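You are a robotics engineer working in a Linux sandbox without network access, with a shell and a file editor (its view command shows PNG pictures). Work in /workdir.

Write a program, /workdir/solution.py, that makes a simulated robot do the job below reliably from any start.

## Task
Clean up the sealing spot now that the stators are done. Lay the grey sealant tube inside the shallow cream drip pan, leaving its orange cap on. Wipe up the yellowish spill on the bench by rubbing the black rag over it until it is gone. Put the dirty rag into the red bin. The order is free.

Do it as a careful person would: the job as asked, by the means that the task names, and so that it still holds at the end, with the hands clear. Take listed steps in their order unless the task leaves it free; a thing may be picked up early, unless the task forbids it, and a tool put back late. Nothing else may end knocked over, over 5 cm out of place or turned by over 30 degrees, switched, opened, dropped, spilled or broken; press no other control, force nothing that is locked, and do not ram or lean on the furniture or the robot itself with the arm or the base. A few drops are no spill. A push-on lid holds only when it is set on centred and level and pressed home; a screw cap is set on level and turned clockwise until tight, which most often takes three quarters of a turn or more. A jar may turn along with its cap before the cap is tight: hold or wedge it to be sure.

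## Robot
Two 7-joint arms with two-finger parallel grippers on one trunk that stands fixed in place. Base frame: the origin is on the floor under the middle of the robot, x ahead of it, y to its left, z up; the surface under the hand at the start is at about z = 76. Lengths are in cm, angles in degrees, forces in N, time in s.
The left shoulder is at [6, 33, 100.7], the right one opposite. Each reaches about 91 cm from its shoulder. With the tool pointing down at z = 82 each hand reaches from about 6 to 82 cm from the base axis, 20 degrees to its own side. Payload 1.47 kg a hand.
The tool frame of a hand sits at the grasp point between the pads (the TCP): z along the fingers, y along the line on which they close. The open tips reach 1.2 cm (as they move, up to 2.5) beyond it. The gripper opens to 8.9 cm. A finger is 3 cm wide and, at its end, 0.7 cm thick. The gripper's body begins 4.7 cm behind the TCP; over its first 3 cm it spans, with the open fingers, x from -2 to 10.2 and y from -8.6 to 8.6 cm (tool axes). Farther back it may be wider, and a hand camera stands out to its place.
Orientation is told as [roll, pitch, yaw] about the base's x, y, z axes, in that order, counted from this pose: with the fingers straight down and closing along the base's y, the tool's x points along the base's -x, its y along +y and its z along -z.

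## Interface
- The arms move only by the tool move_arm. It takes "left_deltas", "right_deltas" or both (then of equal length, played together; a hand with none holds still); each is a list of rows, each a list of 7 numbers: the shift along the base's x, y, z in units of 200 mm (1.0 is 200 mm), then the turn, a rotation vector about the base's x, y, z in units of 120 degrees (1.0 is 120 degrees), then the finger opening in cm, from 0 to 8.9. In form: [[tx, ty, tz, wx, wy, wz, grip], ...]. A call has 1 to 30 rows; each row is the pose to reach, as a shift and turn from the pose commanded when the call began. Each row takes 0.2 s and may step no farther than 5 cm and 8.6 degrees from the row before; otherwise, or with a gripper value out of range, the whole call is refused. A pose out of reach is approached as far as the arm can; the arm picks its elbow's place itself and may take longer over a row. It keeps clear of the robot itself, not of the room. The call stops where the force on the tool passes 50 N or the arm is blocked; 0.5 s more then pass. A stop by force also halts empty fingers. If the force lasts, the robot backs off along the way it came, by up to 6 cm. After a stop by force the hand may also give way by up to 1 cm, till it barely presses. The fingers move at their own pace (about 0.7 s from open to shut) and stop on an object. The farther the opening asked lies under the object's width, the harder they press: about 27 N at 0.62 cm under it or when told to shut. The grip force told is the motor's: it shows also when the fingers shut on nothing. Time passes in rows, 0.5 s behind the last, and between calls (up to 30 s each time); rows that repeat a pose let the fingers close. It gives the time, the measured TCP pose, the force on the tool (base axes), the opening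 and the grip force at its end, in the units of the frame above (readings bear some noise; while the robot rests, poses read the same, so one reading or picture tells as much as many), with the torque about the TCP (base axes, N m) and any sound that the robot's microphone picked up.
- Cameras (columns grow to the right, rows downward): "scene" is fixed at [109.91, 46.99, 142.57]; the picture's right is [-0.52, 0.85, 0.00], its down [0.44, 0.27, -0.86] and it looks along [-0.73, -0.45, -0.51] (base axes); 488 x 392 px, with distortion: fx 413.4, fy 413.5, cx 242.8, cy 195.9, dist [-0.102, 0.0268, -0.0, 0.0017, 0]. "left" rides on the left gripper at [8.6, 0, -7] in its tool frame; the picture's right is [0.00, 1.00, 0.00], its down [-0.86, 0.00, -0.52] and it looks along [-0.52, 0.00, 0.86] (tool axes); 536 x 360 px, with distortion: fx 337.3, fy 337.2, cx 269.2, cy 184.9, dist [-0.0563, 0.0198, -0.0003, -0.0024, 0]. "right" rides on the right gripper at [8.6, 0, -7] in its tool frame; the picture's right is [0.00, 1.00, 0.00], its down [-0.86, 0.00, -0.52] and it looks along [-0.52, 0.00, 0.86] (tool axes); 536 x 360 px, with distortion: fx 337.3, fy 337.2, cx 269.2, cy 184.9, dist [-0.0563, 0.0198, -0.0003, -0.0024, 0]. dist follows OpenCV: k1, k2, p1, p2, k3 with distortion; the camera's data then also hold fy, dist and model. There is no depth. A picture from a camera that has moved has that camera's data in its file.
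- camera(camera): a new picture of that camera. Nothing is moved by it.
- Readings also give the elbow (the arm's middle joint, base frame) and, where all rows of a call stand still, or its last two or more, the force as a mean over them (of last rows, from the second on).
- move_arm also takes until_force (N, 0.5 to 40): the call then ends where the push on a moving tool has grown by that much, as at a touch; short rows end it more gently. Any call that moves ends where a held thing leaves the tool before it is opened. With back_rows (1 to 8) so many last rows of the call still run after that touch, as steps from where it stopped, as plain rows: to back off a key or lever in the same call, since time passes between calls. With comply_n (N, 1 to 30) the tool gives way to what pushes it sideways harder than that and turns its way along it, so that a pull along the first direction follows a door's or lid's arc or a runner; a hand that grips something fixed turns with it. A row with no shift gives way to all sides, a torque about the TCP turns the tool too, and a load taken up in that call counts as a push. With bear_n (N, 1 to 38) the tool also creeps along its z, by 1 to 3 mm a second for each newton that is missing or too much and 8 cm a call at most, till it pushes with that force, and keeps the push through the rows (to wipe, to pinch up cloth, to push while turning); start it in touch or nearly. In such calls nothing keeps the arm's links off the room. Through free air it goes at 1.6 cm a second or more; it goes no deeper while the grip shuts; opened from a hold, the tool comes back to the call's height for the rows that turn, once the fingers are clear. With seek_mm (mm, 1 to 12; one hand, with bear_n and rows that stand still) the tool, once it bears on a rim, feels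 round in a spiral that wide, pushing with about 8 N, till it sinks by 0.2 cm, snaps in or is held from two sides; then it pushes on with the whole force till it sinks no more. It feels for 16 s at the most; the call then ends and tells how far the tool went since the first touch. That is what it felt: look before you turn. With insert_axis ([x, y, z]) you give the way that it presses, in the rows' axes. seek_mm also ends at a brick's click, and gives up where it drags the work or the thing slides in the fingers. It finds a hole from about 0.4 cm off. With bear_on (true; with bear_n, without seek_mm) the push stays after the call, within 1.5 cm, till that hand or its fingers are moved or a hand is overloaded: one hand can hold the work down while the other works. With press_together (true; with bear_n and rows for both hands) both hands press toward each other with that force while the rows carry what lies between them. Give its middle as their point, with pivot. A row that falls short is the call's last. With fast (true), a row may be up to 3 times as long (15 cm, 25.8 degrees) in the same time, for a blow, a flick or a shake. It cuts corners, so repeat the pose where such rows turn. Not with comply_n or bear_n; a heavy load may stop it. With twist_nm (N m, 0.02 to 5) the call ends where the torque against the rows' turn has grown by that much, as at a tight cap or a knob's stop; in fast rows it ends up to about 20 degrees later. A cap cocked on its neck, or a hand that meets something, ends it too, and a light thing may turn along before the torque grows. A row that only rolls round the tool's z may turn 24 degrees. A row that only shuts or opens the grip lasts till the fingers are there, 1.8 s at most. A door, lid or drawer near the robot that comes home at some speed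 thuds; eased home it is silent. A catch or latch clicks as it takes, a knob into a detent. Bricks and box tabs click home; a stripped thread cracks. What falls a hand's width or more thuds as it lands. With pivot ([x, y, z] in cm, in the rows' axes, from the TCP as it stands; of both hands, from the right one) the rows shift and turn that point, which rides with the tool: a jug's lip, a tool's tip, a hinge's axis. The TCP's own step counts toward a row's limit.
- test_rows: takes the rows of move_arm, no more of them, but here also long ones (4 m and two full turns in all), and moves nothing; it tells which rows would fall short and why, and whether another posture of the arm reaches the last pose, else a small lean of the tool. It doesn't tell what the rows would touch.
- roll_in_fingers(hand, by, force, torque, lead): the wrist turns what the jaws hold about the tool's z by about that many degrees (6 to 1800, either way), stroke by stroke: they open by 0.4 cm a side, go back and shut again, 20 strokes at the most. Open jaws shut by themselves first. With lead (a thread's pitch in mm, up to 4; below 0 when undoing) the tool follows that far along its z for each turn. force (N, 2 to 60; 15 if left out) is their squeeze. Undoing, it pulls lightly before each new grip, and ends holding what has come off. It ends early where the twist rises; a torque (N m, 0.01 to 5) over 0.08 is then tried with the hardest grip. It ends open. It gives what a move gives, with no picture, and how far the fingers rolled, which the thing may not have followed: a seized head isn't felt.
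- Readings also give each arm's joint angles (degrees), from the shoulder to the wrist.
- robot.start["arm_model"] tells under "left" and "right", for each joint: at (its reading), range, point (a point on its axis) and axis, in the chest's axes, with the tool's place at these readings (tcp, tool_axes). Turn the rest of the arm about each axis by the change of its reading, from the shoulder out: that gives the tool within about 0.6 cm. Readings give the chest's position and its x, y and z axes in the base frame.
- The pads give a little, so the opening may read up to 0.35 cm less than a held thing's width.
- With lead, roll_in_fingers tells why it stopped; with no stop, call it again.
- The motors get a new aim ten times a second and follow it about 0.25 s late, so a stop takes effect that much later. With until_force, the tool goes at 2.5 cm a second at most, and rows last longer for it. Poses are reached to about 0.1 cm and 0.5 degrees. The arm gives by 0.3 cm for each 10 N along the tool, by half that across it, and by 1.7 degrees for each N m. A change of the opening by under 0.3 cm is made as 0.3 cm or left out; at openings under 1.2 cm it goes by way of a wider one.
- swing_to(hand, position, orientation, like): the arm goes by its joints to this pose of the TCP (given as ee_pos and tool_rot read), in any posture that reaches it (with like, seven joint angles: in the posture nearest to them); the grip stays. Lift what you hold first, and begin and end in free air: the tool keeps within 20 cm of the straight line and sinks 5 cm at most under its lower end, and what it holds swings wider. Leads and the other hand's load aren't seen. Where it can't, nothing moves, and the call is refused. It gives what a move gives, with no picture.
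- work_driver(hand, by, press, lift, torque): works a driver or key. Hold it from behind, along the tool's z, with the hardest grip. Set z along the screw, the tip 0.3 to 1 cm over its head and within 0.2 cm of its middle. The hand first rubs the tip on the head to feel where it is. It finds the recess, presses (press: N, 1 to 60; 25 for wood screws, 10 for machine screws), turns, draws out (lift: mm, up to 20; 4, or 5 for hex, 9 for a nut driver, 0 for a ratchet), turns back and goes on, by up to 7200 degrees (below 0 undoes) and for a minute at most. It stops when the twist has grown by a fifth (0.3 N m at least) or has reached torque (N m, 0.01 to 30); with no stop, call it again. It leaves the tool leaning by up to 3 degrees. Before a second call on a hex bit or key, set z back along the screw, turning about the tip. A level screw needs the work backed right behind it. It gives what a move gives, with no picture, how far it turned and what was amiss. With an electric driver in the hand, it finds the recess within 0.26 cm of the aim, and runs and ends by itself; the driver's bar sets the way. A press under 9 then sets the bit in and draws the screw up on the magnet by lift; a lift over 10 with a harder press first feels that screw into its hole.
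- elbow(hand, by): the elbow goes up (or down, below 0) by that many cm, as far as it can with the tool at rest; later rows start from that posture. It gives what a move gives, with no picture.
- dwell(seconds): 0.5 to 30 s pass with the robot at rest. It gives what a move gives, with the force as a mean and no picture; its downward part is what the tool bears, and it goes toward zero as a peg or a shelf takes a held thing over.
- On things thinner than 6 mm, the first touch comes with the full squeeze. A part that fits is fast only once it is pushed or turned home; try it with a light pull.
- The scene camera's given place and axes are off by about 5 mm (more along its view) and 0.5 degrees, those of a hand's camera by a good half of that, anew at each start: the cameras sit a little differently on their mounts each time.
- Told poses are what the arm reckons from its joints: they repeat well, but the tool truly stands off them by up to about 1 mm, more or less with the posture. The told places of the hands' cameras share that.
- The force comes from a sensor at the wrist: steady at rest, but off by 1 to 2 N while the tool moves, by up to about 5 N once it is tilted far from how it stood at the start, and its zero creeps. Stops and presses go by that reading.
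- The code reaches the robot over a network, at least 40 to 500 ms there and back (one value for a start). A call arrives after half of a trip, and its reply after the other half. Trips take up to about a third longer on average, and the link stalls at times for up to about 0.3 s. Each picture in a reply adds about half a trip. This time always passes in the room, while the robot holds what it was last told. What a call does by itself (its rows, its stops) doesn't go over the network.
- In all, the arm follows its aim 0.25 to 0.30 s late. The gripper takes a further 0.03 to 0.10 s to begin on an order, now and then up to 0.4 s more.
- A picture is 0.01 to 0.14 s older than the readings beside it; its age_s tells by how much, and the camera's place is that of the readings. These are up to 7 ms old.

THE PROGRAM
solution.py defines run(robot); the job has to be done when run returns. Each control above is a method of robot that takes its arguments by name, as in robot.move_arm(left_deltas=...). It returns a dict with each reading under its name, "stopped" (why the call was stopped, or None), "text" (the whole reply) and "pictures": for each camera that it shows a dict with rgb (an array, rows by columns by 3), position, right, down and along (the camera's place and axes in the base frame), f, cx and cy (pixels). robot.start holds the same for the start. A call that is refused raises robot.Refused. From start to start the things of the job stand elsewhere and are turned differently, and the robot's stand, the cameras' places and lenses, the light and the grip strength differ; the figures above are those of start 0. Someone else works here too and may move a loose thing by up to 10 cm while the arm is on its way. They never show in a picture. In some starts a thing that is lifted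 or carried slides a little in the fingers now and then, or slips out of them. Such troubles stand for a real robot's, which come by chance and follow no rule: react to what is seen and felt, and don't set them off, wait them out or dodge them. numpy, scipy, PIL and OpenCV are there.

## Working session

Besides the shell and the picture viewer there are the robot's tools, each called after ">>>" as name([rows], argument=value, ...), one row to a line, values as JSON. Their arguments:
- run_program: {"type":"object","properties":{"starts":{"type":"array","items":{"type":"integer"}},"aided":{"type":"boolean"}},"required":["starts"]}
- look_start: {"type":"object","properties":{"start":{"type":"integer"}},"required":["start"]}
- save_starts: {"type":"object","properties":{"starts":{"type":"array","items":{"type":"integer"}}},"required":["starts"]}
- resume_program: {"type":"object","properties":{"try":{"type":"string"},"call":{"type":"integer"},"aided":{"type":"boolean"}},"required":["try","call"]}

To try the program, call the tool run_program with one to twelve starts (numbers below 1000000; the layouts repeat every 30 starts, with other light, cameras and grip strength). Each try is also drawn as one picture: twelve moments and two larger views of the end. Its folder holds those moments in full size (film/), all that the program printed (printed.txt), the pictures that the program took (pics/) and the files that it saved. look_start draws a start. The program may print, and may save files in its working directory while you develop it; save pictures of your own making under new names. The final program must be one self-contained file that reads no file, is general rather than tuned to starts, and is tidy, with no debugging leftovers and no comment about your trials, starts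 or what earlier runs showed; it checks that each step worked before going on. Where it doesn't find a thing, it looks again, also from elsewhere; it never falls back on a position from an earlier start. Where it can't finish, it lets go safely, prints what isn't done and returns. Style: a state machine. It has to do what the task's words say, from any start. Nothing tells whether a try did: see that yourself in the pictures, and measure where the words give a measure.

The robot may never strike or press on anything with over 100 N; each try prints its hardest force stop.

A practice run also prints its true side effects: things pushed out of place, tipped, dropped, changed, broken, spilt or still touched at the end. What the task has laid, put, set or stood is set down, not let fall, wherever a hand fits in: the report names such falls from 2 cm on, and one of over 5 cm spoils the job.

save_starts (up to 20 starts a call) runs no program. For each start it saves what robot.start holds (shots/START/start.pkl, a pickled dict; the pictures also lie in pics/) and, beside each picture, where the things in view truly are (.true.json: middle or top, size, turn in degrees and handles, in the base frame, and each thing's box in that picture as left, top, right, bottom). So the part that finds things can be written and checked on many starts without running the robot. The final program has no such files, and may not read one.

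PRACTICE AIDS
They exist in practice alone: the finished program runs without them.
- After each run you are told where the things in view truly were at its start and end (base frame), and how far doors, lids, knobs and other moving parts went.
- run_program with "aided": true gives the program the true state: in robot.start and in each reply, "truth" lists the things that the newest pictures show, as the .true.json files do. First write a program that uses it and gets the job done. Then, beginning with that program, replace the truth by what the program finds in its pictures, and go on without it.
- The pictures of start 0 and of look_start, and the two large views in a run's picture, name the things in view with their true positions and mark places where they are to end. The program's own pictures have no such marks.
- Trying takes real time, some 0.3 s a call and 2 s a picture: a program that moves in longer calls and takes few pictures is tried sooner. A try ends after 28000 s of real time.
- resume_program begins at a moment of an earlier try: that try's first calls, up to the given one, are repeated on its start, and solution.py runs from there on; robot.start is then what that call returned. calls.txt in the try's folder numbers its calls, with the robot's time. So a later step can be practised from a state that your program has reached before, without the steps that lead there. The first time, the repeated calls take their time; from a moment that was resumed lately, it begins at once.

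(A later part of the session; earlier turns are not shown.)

>>> run_program(starts=[25,21,27,30,31,32,33,34,35,36,37], aided=true)

```text
start 25: the program ran to its end; ended at 136 s after 114 calls; force stops 0; side effects: rag was laid on the spill, not wiped over it; picture: runs/013_start25/film.png
truly, at the start (base frame, cm): sealant tube middle [49.3, -13.0, 77.2], turned 0.0 degrees; drip pan middle [67.7, -4.0, 76.8], turned -89.0 degrees; rag middle [50.0, 6.9, 76.9], its own corners [[42.1, 8.0, 76.1], [43.3, -1.1, 76.6], [58.6, 7.8, 77.0], [56.6, 13.3, 76.0]], 59% lying open; reject bin middle [49.4, 28.3, 79.7], turned -100.0 degrees; test button middle [66.0, 27.0, 81.4], slid to -0.0 (shut 0.0, open 0.4); nozzle cap middle [56.1, -13.0, 77.8], turned 0.0 degrees; tester power switch middle [70.8, 32.0, 82.2], turned to -0.0 degrees (shut 0.0, open 50.0); grooved block middle [70.0, 13.0, 76.5], turned -90.0 degrees; sealed stator middle [49.0, -40.3, 80.2], turned 157.0 degrees; tester lid middle [69.2, 41.5, 84.7], turned to -0.0 degrees (shut 0.0, open 95.0); contact pad middle [69.5, 41.5, 83.7], slid to -0.0 (shut 0.0, open 0.3); bare stator middle [48.8, -40.6, 77.4], turned -109.0 degrees
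truly, at the end (base frame, cm): sealant tube middle [68.5, -2.3, 77.5], turned -57.0 degrees; drip pan middle [68.3, -2.1, 76.8], turned -93.0 degrees; rag middle [51.3, 7.6, 76.9], its own corners [[42.9, 8.0, 76.1], [45.5, -1.5, 76.5], [59.7, 10.4, 77.1], [56.9, 14.6, 76.0]], 63% lying open; reject bin middle [49.4, 28.3, 79.7], turned -100.0 degrees; nozzle cap middle [72.3, -8.1, 78.1], turned -57.0 degrees; solvent spray trigger middle [90.0, 17.1, 98.5], turned to -0.0 degrees (shut 0.0, open 20.0); rubber stamp middle [46.0, 74.0, 79.9], turned -86.0 degrees; grooved block middle [70.0, 13.0, 76.5], turned -90.0 degrees; pad of batch slips middle [47.5, 59.0, 76.4], turned -86.0 degrees; parts brush middle [87.0, 0.0, 77.7], turned -82.0 degrees; solvent spray middle [90.5, 13.5, 89.5], turned -82.0 degrees; wash beaker middle [90.0, -13.0, 80.7], turned -90.0 degrees; test button middle [66.0, 27.0, 81.4], slid to -0.0 (shut 0.0, open 0.4); marker pen middle [62.0, 58.5, 76.9], turned -8.0 degrees; tester power switch middle [70.8, 32.0, 82.2], turned to -0.0 degrees (shut 0.0, open 50.0); ink pad middle [63.5, 71.5, 76.8], turned -90.0 degrees
truly, parts that move: test button slides from 0 (shut) to 4 (open) mm: -0 at the start, -0 to -0 on the way, -0 at the end; tester power switch turns from 0 (shut) to 50 (open) degrees: -0 at the start, -0 to -0 on the way, -0 at the end; tester lid turns from 0 (shut) to 95 (open) degrees: -0 at the start, -0 to -0 on the way, -0 at the end; contact pad slides from 0 (shut) to 3 (open) mm: -0 at the start, -0 to -0 on the way, -0 at the end; solvent spray trigger turns from 0 (shut) to 20 (open) degrees: -0 at the start, -0 to -0 on the way, -0 at the end
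scenario tubebeside
LAY_TUBE: injected slip
TAKE_TUBE: the fingers missed the tube's barrel
TAKE_TUBE: stopped in row 1 (right hand): the held thing left the tool; the commanded pose is now the measured one
TAKE_TUBE: stopped in row 1 (right hand): the held thing left the tool; the commanded pose is now the measured one
Done: laying the tube in the drip pan
Done: wiping up the spill
Done: putting the rag into the red bin
visits {'SEEK_TUBE': 6, 'TAKE_TUBE': 5, 'LAY_TUBE': 2, 'RECOVER': 4} t 135.0

start 21: the program ran to its end; ended at 141 s after 99 calls; force stops 0; side effects: none; picture: runs/013_start21/film.png
truly, at the start (base frame, cm): sealant tube middle [49.3, -18.0, 77.2], turned 0.0 degrees; drip pan middle [67.7, -9.0, 76.8], turned -89.0 degrees; rag middle [50.0, 1.9, 76.9], its own corners [[42.1, 3.0, 76.1], [43.3, -6.1, 76.6], [58.6, 2.8, 77.0], [56.6, 8.3, 76.0]], 59% lying open; reject bin middle [48.2, 26.8, 79.7], turned 97.0 degrees; nozzle cap middle [56.1, -18.0, 77.8], turned 0.0 degrees; sealed stator middle [49.0, -45.3, 80.2], turned 157.0 degrees; bare stator middle [48.8, -45.6, 77.4], turned -109.0 degrees; bare stator middle [60.0, -45.4, 80.2], turned -90.0 degrees; bare stator middle [59.8, -45.6, 77.4], turned -58.0 degrees; test button middle [66.0, 22.0, 81.4], slid to -0.0 (shut 0.0, open 0.4); sealed stator middle [49.0, -57.5, 80.2], turned -62.0 degrees; bare stator middle [48.8, -57.6, 77.4], turned 28.0 degrees
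truly, at the end (base frame, cm): sealant tube middle [67.7, -8.9, 77.5], turned 127.0 degrees; drip pan middle [67.7, -9.0, 76.8], turned -89.0 degrees; rag middle [50.0, 1.9, 76.9], its own corners [[42.1, 3.0, 76.1], [43.3, -6.1, 76.6], [58.6, 2.8, 77.0], [56.6, 8.3, 76.0]], 59% lying open; reject bin middle [48.2, 26.8, 79.7], turned 97.0 degrees; nozzle cap middle [63.6, -3.4, 78.1], turned 127.0 degrees; solvent spray trigger middle [90.0, 12.1, 98.5], turned to -0.0 degrees (shut 0.0, open 20.0); grooved block middle [70.0, 8.0, 76.5], turned -90.0 degrees; pad of batch slips middle [47.5, 54.0, 76.4], turned -86.0 degrees; parts brush middle [87.0, -5.0, 77.7], turned -82.0 degrees; solvent spray middle [90.5, 8.5, 89.5], turned -82.0 degrees; wash beaker middle [90.0, -18.0, 80.7], turned -90.0 degrees; test button middle [66.0, 22.0, 81.4], slid to -0.0 (shut 0.0, open 0.4); marker pen middle [62.0, 53.5, 76.9], turned -8.0 degrees; tester power switch middle [70.8, 27.0, 82.2], turned to -0.0 degrees (shut 0.0, open 50.0)
truly, parts that move: test button slides from 0 (shut) to 4 (open) mm: -0 at the start, -0 to -0 on the way, -0 at the end; solvent spray trigger turns from 0 (shut) to 20 (open) degrees: -0 at the start, -0 to -0 on the way, -0 at the end; tester power switch turns from 0 (shut) to 50 (open) degrees: -0 at the start, -0 to -0 on the way, -0 at the end
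scenario tubeback
LAY_TUBE: injected slip
TAKE_TUBE: stopped in row 3 (right hand): the held thing left the tool; the commanded pose is now the measured one
TAKE_TUBE: stopped in row 3 (right hand): the held thing left the tool; the commanded pose is now the measured one
Done: laying the tube in the drip pan
Done: wiping up the spill
Done: putting the rag into the red bin
visits {'SEEK_TUBE': 5, 'TAKE_TUBE': 4, 'LAY_TUBE': 2, 'RECOVER': 3} t 139.1

start 27: the program ran to its end; ended at 84 s after 70 calls; force stops 0; side effects: rag was laid on the spill, not wiped over it; picture: runs/013_start27/film.png
truly, at the start (base frame, cm): sealant tube middle [44.3, -13.0, 77.2], turned 0.0 degrees; drip pan middle [62.7, -4.0, 76.8], turned -89.0 degrees; rag middle [45.0, 6.9, 76.9], its own corners [[37.1, 8.0, 76.1], [38.3, -1.1, 76.6], [53.6, 7.8, 77.0], [51.6, 13.3, 76.0]], 59% lying open; reject bin middle [42.5, 31.0, 79.7], turned 88.0 degrees; sealed stator middle [44.0, -40.3, 80.2], turned 157.0 degrees; nozzle cap middle [51.1, -13.0, 77.8], turned 0.0 degrees; test button middle [61.0, 27.0, 81.4], slid to -0.0 (shut 0.0, open 0.4); bare stator middle [43.8, -40.6, 77.4], turned -109.0 degrees; bare stator middle [55.0, -40.4, 80.2], turned -90.0 degrees; bare stator middle [54.8, -40.6, 77.4], turned -58.0 degrees; tester power switch middle [65.8, 32.0, 82.2], turned to -0.0 degrees (shut 0.0, open 50.0); tester lid middle [64.2, 41.5, 84.7], turned to -0.0 degrees (shut 0.0, open 95.0); sealed stator middle [44.0, -52.5, 80.2], turned -62.0 degrees; grooved block middle [65.0, 13.0, 76.5], turned -90.0 degrees; contact pad middle [64.5, 41.5, 83.7], slid to -0.0 (shut 0.0, open 0.3); bare stator middle [66.0, -40.5, 80.2], turned 160.0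 degrees
truly, at the end (base frame, cm): sealant tube middle [44.3, -13.0, 77.2], turned 0.0 degrees; drip pan middle [62.7, -4.0, 76.8], turned -89.0 degrees; rag middle [43.7, 32.0, 77.2], its own corners [[37.0, 30.2, 76.7], [41.3, 25.2, 76.4], [49.0, 38.0, 76.5], [45.1, 40.6, 76.4]], 48% lying open; reject bin middle [42.4, 30.6, 79.7], turned 88.0 degrees; test button middle [61.0, 27.0, 81.4], slid to -0.0 (shut 0.0, open 0.4); rubber stamp middle [41.0, 74.0, 79.9], turned -86.0 degrees; pad of batch slips middle [42.5, 59.0, 76.4], turned -86.0 degrees; tester power switch middle [65.8, 32.0, 82.2], turned to -0.0 degrees (shut 0.0, open 50.0); tester lid middle [64.2, 41.5, 84.7], turned to -0.0 degrees (shut 0.0, open 95.0); contact pad middle [64.5, 41.5, 83.7], slid to -0.0 (shut 0.0, open 0.3); marker pen middle [57.0, 58.5, 76.9], turned -8.0 degrees; grooved block middle [65.0, 13.0, 76.5], turned -90.0 degrees; ink pad middle [58.5, 71.5, 76.8], turned -90.0 degrees; insulation tester middle [68.0, 36.0, 82.7], turned -90.0 degrees
truly, parts that move: test button slides from 0 (shut) to 4 (open) mm: -0 at the start, -0 to -0 on the way, -0 at the end; tester power switch turns from 0 (shut) to 50 (open) degrees: -0 at the start, -0 to -0 on the way, -0 at the end; tester lid turns from 0 (shut) to 95 (open) degrees: -0 at the start, -0 to -0 on the way, -0 at the end; contact pad slides from 0 (shut) to 3 (open) mm: -0 at the start, -0 to -0 on the way, -0 at the end; solvent spray trigger turns from 0 (shut) to 20 (open) degrees: -0 at the start, -0 to -0 on the way, -0 at the end; tool drawer slides from 0 (shut) to 300 (open) mm: 0 at the start, 0 to 0 on the way, 0 at the end
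scenario ragrim
BIN_RAG: injected slip
BIN_RAG: the rag is not in the hand
Done: laying the tube in the drip pan
Done: wiping up the spill
Done: putting the rag into the red bin
visits {'SEEK_RAG': 3, 'TAKE_RAG': 2, 'BIN_RAG': 3, 'RECOVER': 2} t 84.1

start 30: the program ran to its end; ended at 62 s after 56 calls; force stops 0; side effects: none; picture: runs/013_start30/film.png
truly, at the start (base frame, cm): sealant tube middle [44.3, -18.0, 77.2], turned 0.0 degrees; drip pan middle [62.7, -9.0, 76.8], turned -89.0 degrees; rag middle [45.0, 1.9, 76.9], its own corners [[37.1, 3.0, 76.1], [38.3, -6.1, 76.6], [53.6, 2.8, 77.0], [51.6, 8.3, 76.0]], 59% lying open; reject bin middle [42.3, 32.5, 79.7], turned -89.0 degrees; test button middle [61.0, 22.0, 81.4], slid to -0.0 (shut 0.0, open 0.4); solvent spray trigger middle [85.0, 12.1, 98.5], turned to -0.0 degrees (shut 0.0, open 20.0); tester power switch middle [65.8, 27.0, 82.2], turned to -0.0 degrees (shut 0.0, open 50.0); grooved block middle [65.0, 8.0, 76.5], turned -90.0 degrees; nozzle cap middle [51.1, -18.0, 77.8], turned 0.0 degrees; tester lid middle [64.2, 36.5, 84.7], turned to -0.0 degrees (shut 0.0, open 95.0); sealed stator middle [44.0, -45.3, 80.2], turned 157.0 degrees; contact pad middle [64.5, 36.5, 83.7], slid to -0.0 (shut 0.0, open 0.3); insulation tester middle [68.0, 31.0, 82.7], turned -90.0 degrees
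truly, at the end (base frame, cm): sealant tube middle [62.3, -8.5, 77.5], turned -50.0 degrees; drip pan middle [62.8, -9.0, 76.8], turned -89.0 degrees; rag middle [45.0, 1.9, 76.9], its own corners [[37.1, 3.0, 76.1], [38.3, -6.1, 76.6], [53.6, 2.8, 77.0], [51.6, 8.3, 76.0]], 59% lying open; reject bin middle [42.3, 32.5, 79.7], turned -89.0 degrees; nozzle cap middle [66.7, -13.8, 78.1], turned -50.0 degrees; rubber stamp middle [41.0, 69.0, 79.9], turned -86.0 degrees; solvent spray trigger middle [85.0, 12.1, 98.5], turned to -0.0 degrees (shut 0.0, open 20.0); pad of batch slips middle [42.5, 54.0, 76.4], turned -86.0 degrees; grooved block middle [65.0, 8.0, 76.5], turned -90.0 degrees; parts brush middle [82.0, -5.0, 77.7], turned -82.0 degrees; solvent spray middle [85.5, 8.5, 89.5], turned -82.0 degrees; wash beaker middle [85.0, -18.0, 80.7], turned -90.0 degrees; ink pad middle [58.5, 66.5, 76.8], turned -90.0 degrees; test button middle [61.0, 22.0, 81.4], slid to -0.0 (shut 0.0, open 0.4); marker pen middle [57.0, 53.5, 76.9], turned -8.0 degrees; tester power switch middle [65.8, 27.0, 82.2], turned to -0.0 degrees (shut 0.0, open 50.0)
truly, parts that move: test button slides from 0 (shut) to 4 (open) mm: -0 at the start, -0 to -0 on the way, -0 at the end; solvent spray trigger turns from 0 (shut) to 20 (open) degrees: -0 at the start, -0 to -0 on the way, -0 at the end; tester power switch turns from 0 (shut) to 50 (open) degrees: -0 at the start, -0 to -0 on the way, -0 at the end; tester lid turns from 0 (shut) to 95 (open) degrees: -0 at the start, -0 to -0 on the way, -0 at the end; contact pad slides from 0 (shut) to 3 (open) mm: -0 at the start, -0 to -0 on the way, -0 at the end
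scenario tuberim2
LAY_TUBE: injected slip
Done: laying the tube in the drip pan
Done: wiping up the spill
Done: putting the rag into the red bin
visits {'SEEK_TUBE': 3, 'TAKE_TUBE': 2, 'LAY_TUBE': 2} t 61.8

start 31: the program ran to its end; ended at 134 s after 125 calls; force stops 0; side effects: none; picture: runs/013_start31/film.png
truly, at the start (base frame, cm): sealant tube middle [49.3, -18.0, 77.2], turned 0.0 degrees; drip pan middle [67.7, -9.0, 76.8], turned -89.0 degrees; rag middle [50.0, 1.9, 76.9], its own corners [[42.1, 3.0, 76.1], [43.3, -6.1, 76.6], [58.6, 2.8, 77.0], [56.6, 8.3, 76.0]], 59% lying open; reject bin middle [47.1, 24.8, 79.7], turned 85.0 degrees; sealed stator middle [49.0, -45.3, 80.2], turned 157.0 degrees; nozzle cap middle [56.1, -18.0, 77.8], turned 0.0 degrees; bare stator middle [48.8, -45.6, 77.4], turned -109.0 degrees; bare stator middle [60.0, -45.4, 80.2], turned -90.0 degrees; bare stator middle [59.8, -45.6, 77.4], turned -58.0 degrees; sealed stator middle [49.0, -57.5, 80.2], turned -62.0 degrees; bare stator middle [48.8, -57.6, 77.4], turned 28.0 degrees; test button middle [66.0, 22.0, 81.4], slid to -0.0 (shut 0.0, open 0.4)
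truly, at the end (base frame, cm): sealant tube middle [48.8, -4.7, 77.3], turned 18.0 degrees; drip pan middle [67.7, -9.0, 76.8], turned -89.0 degrees; rag middle [49.9, 1.8, 76.8], its own corners [[41.9, 3.2, 76.0], [42.8, -5.9, 76.2], [58.6, 2.8, 77.0], [56.6, 8.2, 76.0]], 61% lying open; reject bin middle [47.1, 24.8, 79.7], turned 85.0 degrees; nozzle cap middle [55.7, -5.4, 77.8], turned 18.0 degrees; pad of batch slips middle [47.5, 54.0, 76.4], turned -86.0 degrees; grooved block middle [70.0, 8.0, 76.5], turned -90.0 degrees; test button middle [66.0, 22.0, 81.4], slid to -0.0 (shut 0.0, open 0.4); marker pen middle [62.0, 53.5, 76.9], turned -8.0 degrees; tester power switch middle [70.8, 27.0, 82.2], turned to -0.0 degrees (shut 0.0, open 50.0); solvent spray trigger middle [90.0, 12.1, 98.5], turned to -0.0 degrees (shut 0.0, open 20.0)
truly, parts that move: test button slides from 0 (shut) to 4 (open) mm: -0 at the start, -0 to -0 on the way, -0 at the end; solvent spray trigger turns from 0 (shut) to 20 (open) degrees: -0 at the start, -0 to -0 on the way, -0 at the end; tester power switch turns from 0 (shut) to 50 (open) degrees: -0 at the start, -0 to -0 on the way, -0 at the end
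scenario tuberag
LAY_TUBE: injected slip
TAKE_TUBE: the fingers missed the tube's barrel
TAKE_TUBE: stopped in row 1 (right hand): the held thing left the tool; the commanded pose is now the measured one
TAKE_TUBE: stopped in row 1 (right hand): the held thing left the tool; the commanded pose is now the measured one
TAKE_TUBE: the fingers missed the tube's barrel
TAKE_TUBE: the fingers missed the tube's barrel
NOT done: laying the tube in the drip pan
Done: wiping up the spill
Done: putting the rag into the red bin
visits {'SEEK_TUBE': 6, 'TAKE_TUBE': 6, 'RECOVER': 6} t 133.6

start 32: the program ran to its end; ended at 96 s after 83 calls; force stops 0; side effects: rag was laid on the spill, not wiped over it; picture: runs/013_start32/film.png
truly, at the start (base frame, cm): sealant tube middle [49.3, -18.0, 77.2], turned 0.0 degrees; drip pan middle [67.7, -9.0, 76.8], turned -89.0 degrees; rag middle [50.0, 1.9, 76.9], its own corners [[42.1, 3.0, 76.1], [43.3, -6.1, 76.6], [58.6, 2.8, 77.0], [56.6, 8.3, 76.0]], 59% lying open; reject bin middle [47.9, 28.3, 79.7], turned -91.0 degrees; sealed stator middle [49.0, -45.3, 80.2], turned 157.0 degrees; test button middle [66.0, 22.0, 81.4], slid to -0.0 (shut 0.0, open 0.4); nozzle cap middle [56.1, -18.0, 77.8], turned 0.0 degrees; bare stator middle [48.8, -45.6, 77.4], turned -109.0 degrees; bare stator middle [60.0, -45.4, 80.2], turned -90.0 degrees
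truly, at the end (base frame, cm): sealant tube middle [49.3, -18.0, 77.2], turned 0.0 degrees; drip pan middle [67.7, -9.0, 76.8], turned -89.0 degrees; rag middle [51.3, 29.5, 77.5], its own corners [[56.8, 30.8, 76.5], [53.6, 37.2, 76.4], [49.2, 22.8, 76.5], [51.9, 23.5, 76.4]], 40% lying open; reject bin middle [49.3, 27.3, 79.7], turned -89.0 degrees; sealed stator middle [49.0, -57.5, 80.2], turned -62.0 degrees; sealed stator middle [48.7, -69.3, 80.2], turned 100.0 degrees; bare stator middle [48.8, -57.6, 77.4], turned 28.0 degrees; bare stator middle [48.9, -69.6, 77.4], turned 165.0 degrees; sealed stator middle [49.0, -45.3, 80.2], turned 157.0 degrees; test button middle [66.0, 22.0, 81.4], slid to -0.0 (shut 0.0, open 0.4); sealed stator middle [59.9, -57.4, 80.2], turned -28.0 degrees; bare stator middle [48.8, -45.6, 77.4], turned -109.0 degrees; sealed stator middle [60.0, -69.4, 80.2], turned 85.0 degrees; bare stator middle [59.8, -57.6, 77.4], turned 79.0 degrees; bare stator middle [59.9, -69.6, 77.4], turned -144.0 degrees; tester power switch middle [70.8, 27.0, 82.2], turned to -0.0 degrees (shut 0.0, open 50.0)
truly, parts that move: test button slides from 0 (shut) to 4 (open) mm: -0 at the start, -0 to -0 on the way, -0 at the end; tester power switch turns from 0 (shut) to 50 (open) degrees: -0 at the start, -0 to -0 on the way, -0 at the end; tester lid turns from 0 (shut) to 95 (open) degrees: -0 at the start, -0 to -0 on the way, -0 at the end; contact pad slides from 0 (shut) to 3 (open) mm: -0 at the start, -0 to -0 on the way, -0 at the end; solvent spray trigger turns from 0 (shut) to 20 (open) degrees: -0 at the start, -0 to -0 on the way, -0 at the end; tool drawer slides from 0 (shut) to 300 (open) mm: 0 at the start, 0 to 0 on the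 way, 0 at the end
scenario ragrim2
BIN_RAG: injected slip
BIN_RAG: the rag is not in the hand
TAKE_RAG: the rag is no longer where it was
Done: laying the tube in the drip pan
Done: wiping up the spill
Done: putting the rag into the red bin
visits {'SEEK_RAG': 4, 'TAKE_RAG': 3, 'BIN_RAG': 3, 'RECOVER': 3} t 95.6

start 33: the program ran to its end; ended at 78 s after 71 calls; force stops 0; side effects: rag was laid on the spill, not wiped over it; picture: runs/013_start33/film.png
truly, at the start (base frame, cm): sealant tube middle [44.3, -18.0, 77.2], turned 0.0 degrees; drip pan middle [62.7, -9.0, 76.8], turned -89.0 degrees; rag middle [45.0, 1.9, 76.9], its own corners [[37.1, 3.0, 76.1], [38.3, -6.1, 76.6], [53.6, 2.8, 77.0], [51.6, 8.3, 76.0]], 59% lying open; reject bin middle [43.8, 22.5, 79.7], turned -95.0 degrees; sealed stator middle [44.0, -45.3, 80.2], turned 157.0 degrees; nozzle cap middle [51.1, -18.0, 77.8], turned 0.0 degrees; test button middle [61.0, 22.0, 81.4], slid to -0.0 (shut 0.0, open 0.4); bare stator middle [43.8, -45.6, 77.4], turned -109.0 degrees; bare stator middle [55.0, -45.4, 80.2], turned -90.0 degrees; bare stator middle [54.8, -45.6, 77.4], turned -58.0 degrees; tester power switch middle [65.8, 27.0, 82.2], turned to -0.0 degrees (shut 0.0, open 50.0); grooved block middle [65.0, 8.0, 76.5], turned -90.0 degrees
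truly, at the end (base frame, cm): sealant tube middle [44.3, -18.0, 77.2], turned 0.0 degrees; drip pan middle [62.7, -9.0, 76.8], turned -89.0 degrees; rag middle [46.0, 23.6, 77.3], its own corners [[41.7, 19.6, 77.1], [40.2, 15.9, 76.7], [52.0, 28.1, 76.5], [48.7, 31.9, 76.4]], 45% lying open; reject bin middle [44.5, 22.5, 79.7], turned -93.0 degrees; test button middle [61.0, 22.0, 81.4], slid to -0.0 (shut 0.0, open 0.4); rubber stamp middle [41.0, 69.0, 79.9], turned -86.0 degrees; tester power switch middle [65.8, 27.0, 82.2], turned to -0.0 degrees (shut 0.0, open 50.0); pad of batch slips middle [42.5, 54.0, 76.4], turned -86.0 degrees; tester lid middle [64.2, 36.5, 84.7], turned to -0.0 degrees (shut 0.0, open 95.0); contact pad middle [64.5, 36.5, 83.7], slid to -0.0 (shut 0.0, open 0.3); grooved block middle [65.0, 8.0, 76.5], turned -90.0 degrees; ink pad middle [58.5, 66.5, 76.8], turned -90.0 degrees; marker pen middle [57.0, 53.5, 76.9], turned -8.0 degrees; insulation tester middle [68.0, 31.0, 82.7], turned -90.0 degrees; nozzle cap middle [51.1, -18.0, 77.8], turned 0.0 degrees
truly, parts that move: test button slides from 0 (shut) to 4 (open) mm: -0 at the start, -0 to -0 on the way, -0 at the end; tester power switch turns from 0 (shut) to 50 (open) degrees: -0 at the start, -0 to -0 on the way, -0 at the end; tester lid turns from 0 (shut) to 95 (open) degrees: -0 at the start, -0 to -0 on the way, -0 at the end; contact pad slides from 0 (shut) to 3 (open) mm: -0 at the start, -0 to -0 on the way, -0 at the end; tool drawer slides from 0 (shut) to 300 (open) mm: 0 at the start, 0 to 0 on the way, 0 at the end
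scenario ragrim3
BIN_RAG: injected slip
Done: laying the tube in the drip pan
Done: wiping up the spill
Done: putting the rag into the red bin
visits {'SEEK_RAG': 3, 'TAKE_RAG': 2, 'BIN_RAG': 3} t 78.3

start 34: the program ran to its end; ended at 128 s after 117 calls; force stops 0; side effects: rag was laid on the spill, not wiped over it; picture: runs/013_start34/film.png
truly, at the start (base frame, cm): sealant tube middle [44.3, -18.0, 77.2], turned 0.0 degrees; drip pan middle [62.7, -9.0, 76.8], turned -89.0 degrees; rag middle [45.0, 1.9, 76.9], its own corners [[37.1, 3.0, 76.1], [38.3, -6.1, 76.6], [53.6, 2.8, 77.0], [51.6, 8.3, 76.0]], 59% lying open; reject bin middle [45.0, 23.3, 79.7], turned 88.0 degrees; test button middle [61.0, 22.0, 81.4], slid to -0.0 (shut 0.0, open 0.4); nozzle cap middle [51.1, -18.0, 77.8], turned 0.0 degrees; grooved block middle [65.0, 8.0, 76.5], turned -90.0 degrees; tester power switch middle [65.8, 27.0, 82.2], turned to -0.0 degrees (shut 0.0, open 50.0); sealed stator middle [44.0, -45.3, 80.2], turned 157.0 degrees; tester lid middle [64.2, 36.5, 84.7], turned to -0.0 degrees (shut 0.0, open 95.0); contact pad middle [64.5, 36.5, 83.7], slid to -0.0 (shut 0.0, open 0.3)
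truly, at the end (base frame, cm): sealant tube middle [62.9, -9.0, 77.5], turned -53.0 degrees; drip pan middle [62.7, -9.0, 76.8], turned -89.0 degrees; rag middle [44.9, 22.1, 77.7], its own corners [[39.4, 17.5, 76.7], [48.8, 14.4, 76.8], [45.3, 29.6, 76.5], [45.0, 30.1, 76.8]], 39% lying open; reject bin middle [45.0, 23.3, 79.7], turned 88.0 degrees; test button middle [61.0, 22.0, 81.4], slid to -0.0 (shut 0.0, open 0.4); rubber stamp middle [41.0, 69.0, 79.9], turned -86.0 degrees; pad of batch slips middle [42.5, 54.0, 76.4], turned -86.0 degrees; tester power switch middle [65.8, 27.0, 82.2], turned to -0.0 degrees (shut 0.0, open 50.0); tester lid middle [64.2, 36.5, 84.7], turned to -0.0 degrees (shut 0.0, open 95.0); contact pad middle [64.5, 36.5, 83.7], slid to -0.0 (shut 0.0, open 0.3); grooved block middle [65.0, 8.0, 76.5], turned -90.0 degrees; ink pad middle [58.5, 66.5, 76.8], turned -90.0 degrees; marker pen middle [57.0, 53.5, 76.9], turned -8.0 degrees; insulation tester middle [68.0, 31.0, 82.7], turned -90.0 degrees
truly, parts that move: test button slides from 0 (shut) to 4 (open) mm: -0 at the start, -0 to -0 on the way, -0 at the end; tester power switch turns from 0 (shut) to 50 (open) degrees: -0 at the start, -0 to -0 on the way, -0 at the end; tester lid turns from 0 (shut) to 95 (open) degrees: -0 at the start, -0 to -0 on the way, -0 at the end; contact pad slides from 0 (shut) to 3 (open) mm: -0 at the start, -0 to -0 on the way, -0 at the end; tool drawer slides from 0 (shut) to 300 (open) mm: 0 at the start, 0 to 0 on the way, 0 at the end
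scenario ragpan
BIN_RAG: injected slip
BIN_RAG: the rag is not in the hand
TAKE_RAG: the fingers did not meet the rag where they should
Done: laying the tube in the drip pan
Done: wiping up the spill
Done: putting the rag into the red bin
visits {'SEEK_TUBE': 2, 'SEEK_RAG': 4, 'TAKE_RAG': 3, 'BIN_RAG': 3, 'RECOVER': 3} t 127.7

start 35: the program ran to its end; ended at 377 s after 195 calls; force stops 1, the hardest at 50 N; side effects: none; picture: runs/013_start35/film.png
truly, at the start (base frame, cm): sealant tube middle [44.3, -13.0, 77.2], turned 0.0 degrees; drip pan middle [62.7, -4.0, 76.8], turned -89.0 degrees; rag middle [45.0, 6.9, 76.9], its own corners [[37.1, 8.0, 76.1], [38.3, -1.1, 76.6], [53.6, 7.8, 77.0], [51.6, 13.3, 76.0]], 59% lying open; reject bin middle [42.0, 28.5, 79.7], turned 98.0 degrees; sealed stator middle [44.0, -40.3, 80.2], turned 157.0 degrees; nozzle cap middle [51.1, -13.0, 77.8], turned 0.0 degrees; test button middle [61.0, 27.0, 81.4], slid to -0.0 (shut 0.0, open 0.4); bare stator middle [43.8, -40.6, 77.4], turned -109.0 degrees; bare stator middle [55.0, -40.4, 80.2], turned -90.0 degrees; grooved block middle [65.0, 13.0, 76.5], turned -90.0 degrees
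truly, at the end (base frame, cm): sealant tube middle [62.7, -4.1, 77.5], turned -52.0 degrees; drip pan middle [62.7, -4.0, 76.8], turned -89.0 degrees; rag middle [42.5, 28.7, 77.6], its own corners [[41.4, 25.2, 77.2], [42.2, 23.9, 76.4], [44.5, 35.1, 76.4], [39.1, 32.9, 76.4]], 27% lying open; reject bin middle [42.0, 28.5, 79.7], turned 98.0 degrees; test button middle [61.0, 27.0, 81.4], slid to -0.0 (shut 0.0, open 0.4); rubber stamp middle [41.0, 74.0, 79.9], turned -86.0 degrees; pad of batch slips middle [42.5, 59.0, 76.4], turned -86.0 degrees; tester power switch middle [65.8, 32.0, 82.2], turned to -0.0 degrees (shut 0.0, open 50.0); tester lid middle [64.2, 41.5, 84.7], turned to -0.0 degrees (shut 0.0, open 95.0); marker pen middle [57.0, 58.5, 76.9], turned -8.0 degrees; grooved block middle [65.0, 13.0, 76.5], turned -90.0 degrees; contact pad middle [64.5, 41.5, 83.7], slid to -0.0 (shut 0.0, open 0.3); ink pad middle [58.5, 71.5, 76.8], turned -90.0 degrees; insulation tester middle [68.0, 36.0, 82.7], turned -90.0 degrees
truly, parts that move: test button slides from 0 (shut) to 4 (open) mm: -0 at the start, -0 to -0 on the way, -0 at the end; tester lid turns from 0 (shut) to 95 (open) degrees: -0 at the start, -0 to -0 on the way, -0 at the end; contact pad slides from 0 (shut) to 3 (open) mm: -0 at the start, -0 to -0 on the way, -0 at the end; tester power switch turns from 0 (shut) to 50 (open) degrees: -0 at the start, -0 to -0 on the way, -0 at the end; tool drawer slides from 0 (shut) to 300 (open) mm: 0 at the start, 0 to 0 on the way, 0 at the end
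scenario ragwipe
WIPE: injected slip
WIPE: stopped in row 27 (right hand): the force on the tool passed its limit at 50 N (the readings are from after the stop); the commanded pose is now the measured one
Done: laying the tube in the drip pan
Done: wiping up the spill
Done: putting the rag into the red bin
visits {'SEEK_TUBE': 2, 'SEEK_RAG': 3, 'TAKE_RAG': 2, 'WIPE': 10, 'RECOVER': 2, 'CHECK_SPILL': 8} t 377.3

start 36: the program ran to its end; ended at 63 s after 50 calls; force stops 0; side effects: rag was laid on the spill, not wiped over it; picture: runs/013_start36/film.png
truly, at the start (base frame, cm): sealant tube middle [49.3, -18.0, 77.2], turned 0.0 degrees; drip pan middle [67.7, -9.0, 76.8], turned -89.0 degrees; rag middle [50.0, 1.9, 76.9], its own corners [[42.1, 3.0, 76.1], [43.3, -6.1, 76.6], [58.6, 2.8, 77.0], [56.6, 8.3, 76.0]], 59% lying open; reject bin middle [50.4, 30.0, 79.7], turned -88.0 degrees; sealed stator middle [49.0, -45.3, 80.2], turned 157.0 degrees; nozzle cap middle [56.1, -18.0, 77.8], turned 0.0 degrees; bare stator middle [48.8, -45.6, 77.4], turned -109.0 degrees; test button middle [66.0, 22.0, 81.4], slid to -0.0 (shut 0.0, open 0.4); bare stator middle [60.0, -45.4, 80.2], turned -90.0 degrees
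truly, at the end (base frame, cm): sealant tube middle [49.3, -18.0, 77.2], turned 0.0 degrees; drip pan middle [67.7, -9.0, 76.8], turned -89.0 degrees; rag middle [51.6, 31.1, 77.4], its own corners [[45.9, 27.0, 76.6], [52.4, 22.4, 76.7], [56.9, 33.7, 76.5], [54.6, 39.2, 76.4]], 48% lying open; reject bin middle [50.4, 30.0, 79.7], turned -88.0 degrees; test button middle [66.0, 22.0, 81.4], slid to -0.0 (shut 0.0, open 0.4); rubber stamp middle [46.0, 69.0, 79.9], turned -86.0 degrees; tester power switch middle [70.8, 27.0, 82.2], turned to -0.0 degrees (shut 0.0, open 50.0); tester lid middle [69.2, 36.5, 84.7], turned to -0.0 degrees (shut 0.0, open 95.0); contact pad middle [69.5, 36.5, 83.7], slid to -0.0 (shut 0.0, open 0.3); pad of batch slips middle [47.5, 54.0, 76.4], turned -86.0 degrees; grooved block middle [70.0, 8.0, 76.5], turned -90.0 degrees; insulation tester middle [73.0, 31.0, 82.7], turned -90.0 degrees; ink pad middle [63.5, 66.5, 76.8], turned -90.0 degrees; marker pen middle [62.0, 53.5, 76.9], turned -8.0 degrees
truly, parts that move: test button slides from 0 (shut) to 4 (open) mm: -0 at the start, -0 to -0 on the way, -0 at the end; tester power switch turns from 0 (shut) to 50 (open) degrees: -0 at the start, -0 to -0 on the way, -0 at the end; tester lid turns from 0 (shut) to 95 (open) degrees: -0 at the start, -0 to -0 on the way, -0 at the end; contact pad slides from 0 (shut) to 3 (open) mm: -0 at the start, -0 to -0 on the way, -0 at the end; solvent spray trigger turns from 0 (shut) to 20 (open) degrees: -0 at the start, -0 to -0 on the way, -0 at the end; tool drawer slides from 0 (shut) to 300 (open) mm: 0 at the start, 0 to 0 on the way, 0 at the end
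scenario binmoved
Done: laying the tube in the drip pan
Done: wiping up the spill
Done: putting the rag into the red bin
visits {'SEEK_RAG': 2, 'BIN_RAG': 2} t 62.3

start 37: the program ran to its end; ended at 160 s after 133 calls; force stops 0; side effects: rag was laid on the spill, not wiped over it; picture: runs/013_start37/film.png
truly, at the start (base frame, cm): sealant tube middle [39.3, -23.0, 77.2], turned 0.0 degrees; drip pan middle [57.7, -14.0, 76.8], turned -89.0 degrees; rag middle [40.0, -3.1, 76.9], its own corners [[32.1, -2.0, 76.1], [33.3, -11.1, 76.6], [48.6, -2.2, 77.0], [46.6, 3.3, 76.0]], 59% lying open; reject bin middle [38.7, 27.3, 79.7], turned -105.0 degrees; nozzle cap middle [46.1, -23.0, 77.8], turned 0.0 degrees; test button middle [56.0, 17.0, 81.4], slid to -0.0 (shut 0.0, open 0.4); tester power switch middle [60.8, 22.0, 82.2], turned to -0.0 degrees (shut 0.0, open 50.0); sealed stator middle [39.0, -50.2, 80.2], turned 157.0 degrees; grooved block middle [60.0, 3.0, 76.5], turned -90.0 degrees; tester lid middle [59.2, 31.5, 84.7], turned to -0.0 degrees (shut 0.0, open 95.0); bare stator middle [50.0, -50.4, 80.2], turned -90.0 degrees; contact pad middle [59.5, 31.5, 83.7], slid to -0.0 (shut 0.0, open 0.3); bare stator middle [38.8, -50.6, 77.4], turned -109.0 degrees; bare stator middle [49.8, -50.6, 77.4], turned -58.0 degrees; insulation tester middle [63.0, 26.0, 82.7], turned -90.0 degrees; solvent spray trigger middle [80.0, 7.1, 98.5], turned to -0.0 degrees (shut 0.0, open 20.0)
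truly, at the end (base frame, cm): sealant tube middle [50.4, -26.8, 77.1], turned -13.0 degrees; drip pan middle [60.1, -15.1, 76.8], turned -101.0 degrees; rag middle [44.3, -3.1, 76.7], its own corners [[35.7, -1.6, 76.4], [37.8, -11.8, 76.3], [53.6, -2.7, 77.8], [50.0, 4.7, 76.0]], 75% lying open; reject bin middle [38.7, 27.3, 79.7], turned -105.0 degrees; rubber stamp middle [36.0, 64.0, 79.9], turned -86.0 degrees; pad of batch slips middle [37.5, 49.0, 76.4], turned -86.0 degrees; ink pad middle [53.5, 61.5, 76.8], turned -90.0 degrees; marker pen middle [52.0, 48.5, 76.9], turned -8.0 degrees; solvent spray trigger middle [80.0, 7.1, 98.5], turned to -0.0 degrees (shut 0.0, open 20.0); nozzle cap middle [57.1, -28.4, 77.7], turned -13.0 degrees; grooved block middle [60.0, 3.0, 76.5], turned -90.0 degrees; test button middle [56.0, 17.0, 81.4], slid to -0.0 (shut 0.0, open 0.4)
truly, parts that move: test button slides from 0 (shut) to 4 (open) mm: -0 at the start, -0 to -0 on the way, -0 at the end; tester power switch turns from 0 (shut) to 50 (open) degrees: -0 at the start, -0 to -0 on the way, -0 at the end; tester lid turns from 0 (shut) to 95 (open) degrees: -0 at the start, -0 to -0 on the way, -0 at the end; contact pad slides from 0 (shut) to 3 (open) mm: -0 at the start, -0 to -0 on the way, -0 at the end; solvent spray trigger turns from 0 (shut) to 20 (open) degrees: -0 at the start, -0 to -0 on the way, -0 at the end
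scenario snag
LAY_TUBE: injected slip
TAKE_TUBE: the fingers missed the tube's barrel
TAKE_TUBE: something else came up with the tube
TAKE_TUBE: stopped in row 3 (right hand): the held thing left the tool; the commanded pose is now the measured one
TAKE_TUBE: the fingers missed the tube's barrel
TAKE_TUBE: the fingers missed the tube's barrel
NOT done: laying the tube in the drip pan
Done: wiping up the spill
Done: putting the rag into the red bin
visits {'SEEK_TUBE': 6, 'TAKE_TUBE': 6, 'RECOVER': 6} t 159.8
```

```bash
cd /workdir; for s in 21 25; do echo == $s; grep -v "test_rows\|swing" runs/013_start$s/log.txt | awk '/^TAKE_TUBE/{p=1} /^(RECOVER|SEEK|LAY)/{p=0} p' | sed -e 's/ j \[.*\] \(TOUCH\)\?/ \1/' -e 's/rag (.*//' -e 's/move_arm r//' | cut -c1-130 | awk '/TAKE_TUBE/{n=0} {n++} n==1||n>4' | tail -n +6; done
```

```text
== 21
    18 dwell r 0  t 27.2 [50.5, -17.9, 82.8] [0, 0, 179] F [0.2, 0.1, -0.7] w 2.75 22.6  
    19  17  t 31.5 [49.0, -23.9, 82.9] [0, 0, 60] F [-0.4, 0.1, -0.7] w 2.75 22.5  
    20  1  t 32.8 [49.0, -23.8, 82.9] [0, 0, 60] F [-0.3, 0.1, -0.1] w 4.05 0.1  
    21  3  t 34.2 [49.0, -23.8, 82.9] [0, 0, 60] F [-0.2, 0.3, 0.1] w 4.05 0.1  
    22  1  t 35.4 [49.0, -23.8, 82.9] [0, 0, 60] F [-0.2, 0.3, 0.1] w 1.85 0.1  
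TAKE_TUBE tube (49.7,-22.1,-120) pan (67.3,-8.8,-88) 
    42  1  t 60.7 [48.9, -23.8, 82.0] [0, 0, -121] F [-0.3, 0.2, 0.3] w 5.17 0.2  
    43  7 {'until_force': 4.0} t 63.0 [48.9, -23.7, 78.9] [0, 0, -121] F [-0.1, 0.1, 0.3] w 5.17 0.1  
    44  1  t 64.5 [48.9, -23.7, 78.9] [0, 0, -121] F [0.1, 0.2, 0.3] w 2.73 23.1  
    45  3  t 65.9 [49.0, -23.8, 82.9] [0, 0, -121] F [0.1, 0.2, 0.4] w 1.76 0.0 TOUCH ['stopped in row 3 (right hand): the held th
  TROUBLE Trouble('stopped in row 3 (right hand): the held thing left the tool; the commanded pose is now the measured one')
TAKE_TUBE tube (50.4,-22.5,-121) pan (67.4,-8.8,-88) 
    62  1  t 88.2 [49.4, -24.2, 82.0] [0, 0, -121] F [-0.3, 0.2, 0.1] w 5.17 0.1  
    63  7 {'until_force': 4.0} t 90.4 [49.5, -24.3, 78.9] [0, 0, -121] F [-0.5, 0.2, 0.3] w 5.17 0.0  
    64  1  t 91.9 [49.5, -24.2, 78.9] [0, 0, -121] F [-0.2, 0.2, 0.4] w 2.73 22.3  
    65  3  t 93.6 [49.5, -24.2, 82.9] [0, 0, -121] F [-0.3, 0.3, 0.0] w 1.76 0.0 TOUCH ['stopped in row 3 (right hand): the held t
  TROUBLE Trouble('stopped in row 3 (right hand): the held thing left the tool; the commanded pose is now the measured one')
TAKE_TUBE tube (49.2,-22.8,-126) pan (67.6,-8.8,-89) 
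    82  1  t 115.5 [48.2, -24.3, 82.0] [0, 0, -126] F [-0.1, 0.2, 0.3] w 5.17 0.0  
    83  7 {'until_force': 4.0} t 117.8 [48.2, -24.2, 78.9] [0, 0, -126] F [-0.3, 0.3, 0.2] w 5.17 0.1  
    84  1  t 119.3 [48.2, -24.2, 78.8] [0, 0, -126] F [0.0, 0.1, -0.1] w 2.73 22.9  
    85  3  t 120.7 [48.1, -24.3, 82.9] [0, 0, -126] F [0.0, 0.4, -0.8] w 2.73 22.1  
    86 dwell r 0  t 122.1 [48.1, -24.3, 82.8] [0, 0, -126] F [-0.1, 0.0, -0.7] w 2.73 22.5  
== 25
    18 dwell r 0  t 23.3 [50.8, -12.6, 82.8] [0, 0, 178] F [0.0, -0.3, -0.7] w 2.72 23.3  
    19  6  t 25.2 [62.2, -17.8, 82.9] [0, 0, 180] F [0.3, -0.3, -0.5] w 2.72 23.2  
    20  1  t 26.3 [62.2, -17.8, 82.9] [0, 0, 180] F [0.2, -0.3, 0.2] w 4.01 0.1  
    21  3  t 27.6 [62.2, -17.8, 82.9] [0, 0, 180] F [0.1, -0.2, 0.3] w 4.01 0.0  
    22  1  t 28.7 [62.2, -17.8, 82.9] [0, 0, 180] F [0.1, -0.2, 0.2] w 1.81 0.0  
TAKE_TUBE tube (61.1,-17.1,-6) pan (68.1,-3.6,-88) 
    39  1  t 47.4 [62.3, -17.5, 82.0] [0, 0, 176] F [0.2, -0.3, 0.1] w 5.17 0.0  
    40  4 {'until_force': 4.0} t 48.9 [62.3, -17.5, 80.2] [0, 0, 176] F [0.1, -0.2, 0.2] w 5.17 0.1  
    41  1  t 50.9 [62.3, -17.4, 80.4] [0, 0, 176] F [-0.9, 0.3, 3.9] w 2.03 17.9  
  TROUBLE Trouble("the fingers missed the tube's barrel")
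TAKE_TUBE tube (60.8,-16.9,-4) pan (68.3,-2.9,-90) 
    58  1  t 68.7 [62.2, -17.1, 82.0] [0, 0, 176] F [0.1, -0.4, 0.1] w 5.17 0.0  
    59  4 {'until_force': 4.0} t 70.1 [62.1, -17.1, 80.1] [0, 0, 176] F [0.0, -0.4, 0.0] w 5.17 0.1  
    60  1  t 72.0 [62.3, -17.0, 80.7] [0, 0, 176] F [-0.2, -0.3, 0.3] w 1.84 0.3 TOUCH ['stopped in row 1 (right hand): the held t
  TROUBLE Trouble('stopped in row 1 (right hand): the held thing left the tool; the commanded pose is now the measured one')
TAKE_TUBE tube (61.0,-16.3,-7) pan (68.4,-3.0,-90) 
    77  1  t 91.4 [62.4, -16.5, 82.0] [0, 0, 174] F [0.0, 0.1, 0.4] w 5.21 0.1  
    78  4 {'until_force': 4.0} t 92.9 [62.3, -16.5, 80.1] [0, 0, 174] F [0.0, -0.3, 0.4] w 5.21 0.0  
    79  1  t 95.3 [62.4, -16.5, 80.6] [0, 0, 174] F [-0.4, -0.5, 3.1] w 1.88 12.8 TOUCH ['stopped in row 1 (right hand): the held 
  TROUBLE Trouble('stopped in row 1 (right hand): the held thing left the tool; the commanded pose is now the measured one')
TAKE_TUBE tube (61.1,-15.3,-7) pan (68.4,-2.5,89) 
    96  1  t 113.5 [62.4, -15.6, 82.0] [0, 0, 174] F [0.4, -0.4, 0.3] w 5.17 0.0  
    97  4 {'until_force': 4.0} t 115.2 [62.4, -15.6, 80.2] [0, 0, 173] F [0.2, 0.0, 0.4] w 5.17 0.0  
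    98  1  t 117.0 [62.5, -15.5, 80.3] [0, 0, 173] F [-0.1, -0.2, 2.6] w 2.36 16.3  
    99  3  t 118.3 [62.4, -15.5, 84.1] [0, 0, 173] F [0.2, -0.3, -0.6] w 2.36 16.7  
    100 dwell r 0  t 119.5 [62.5, -15.5, 84.2] [0, 0, 173] F [0.1, -0.4, -0.7] w 2.36 16.8  
```

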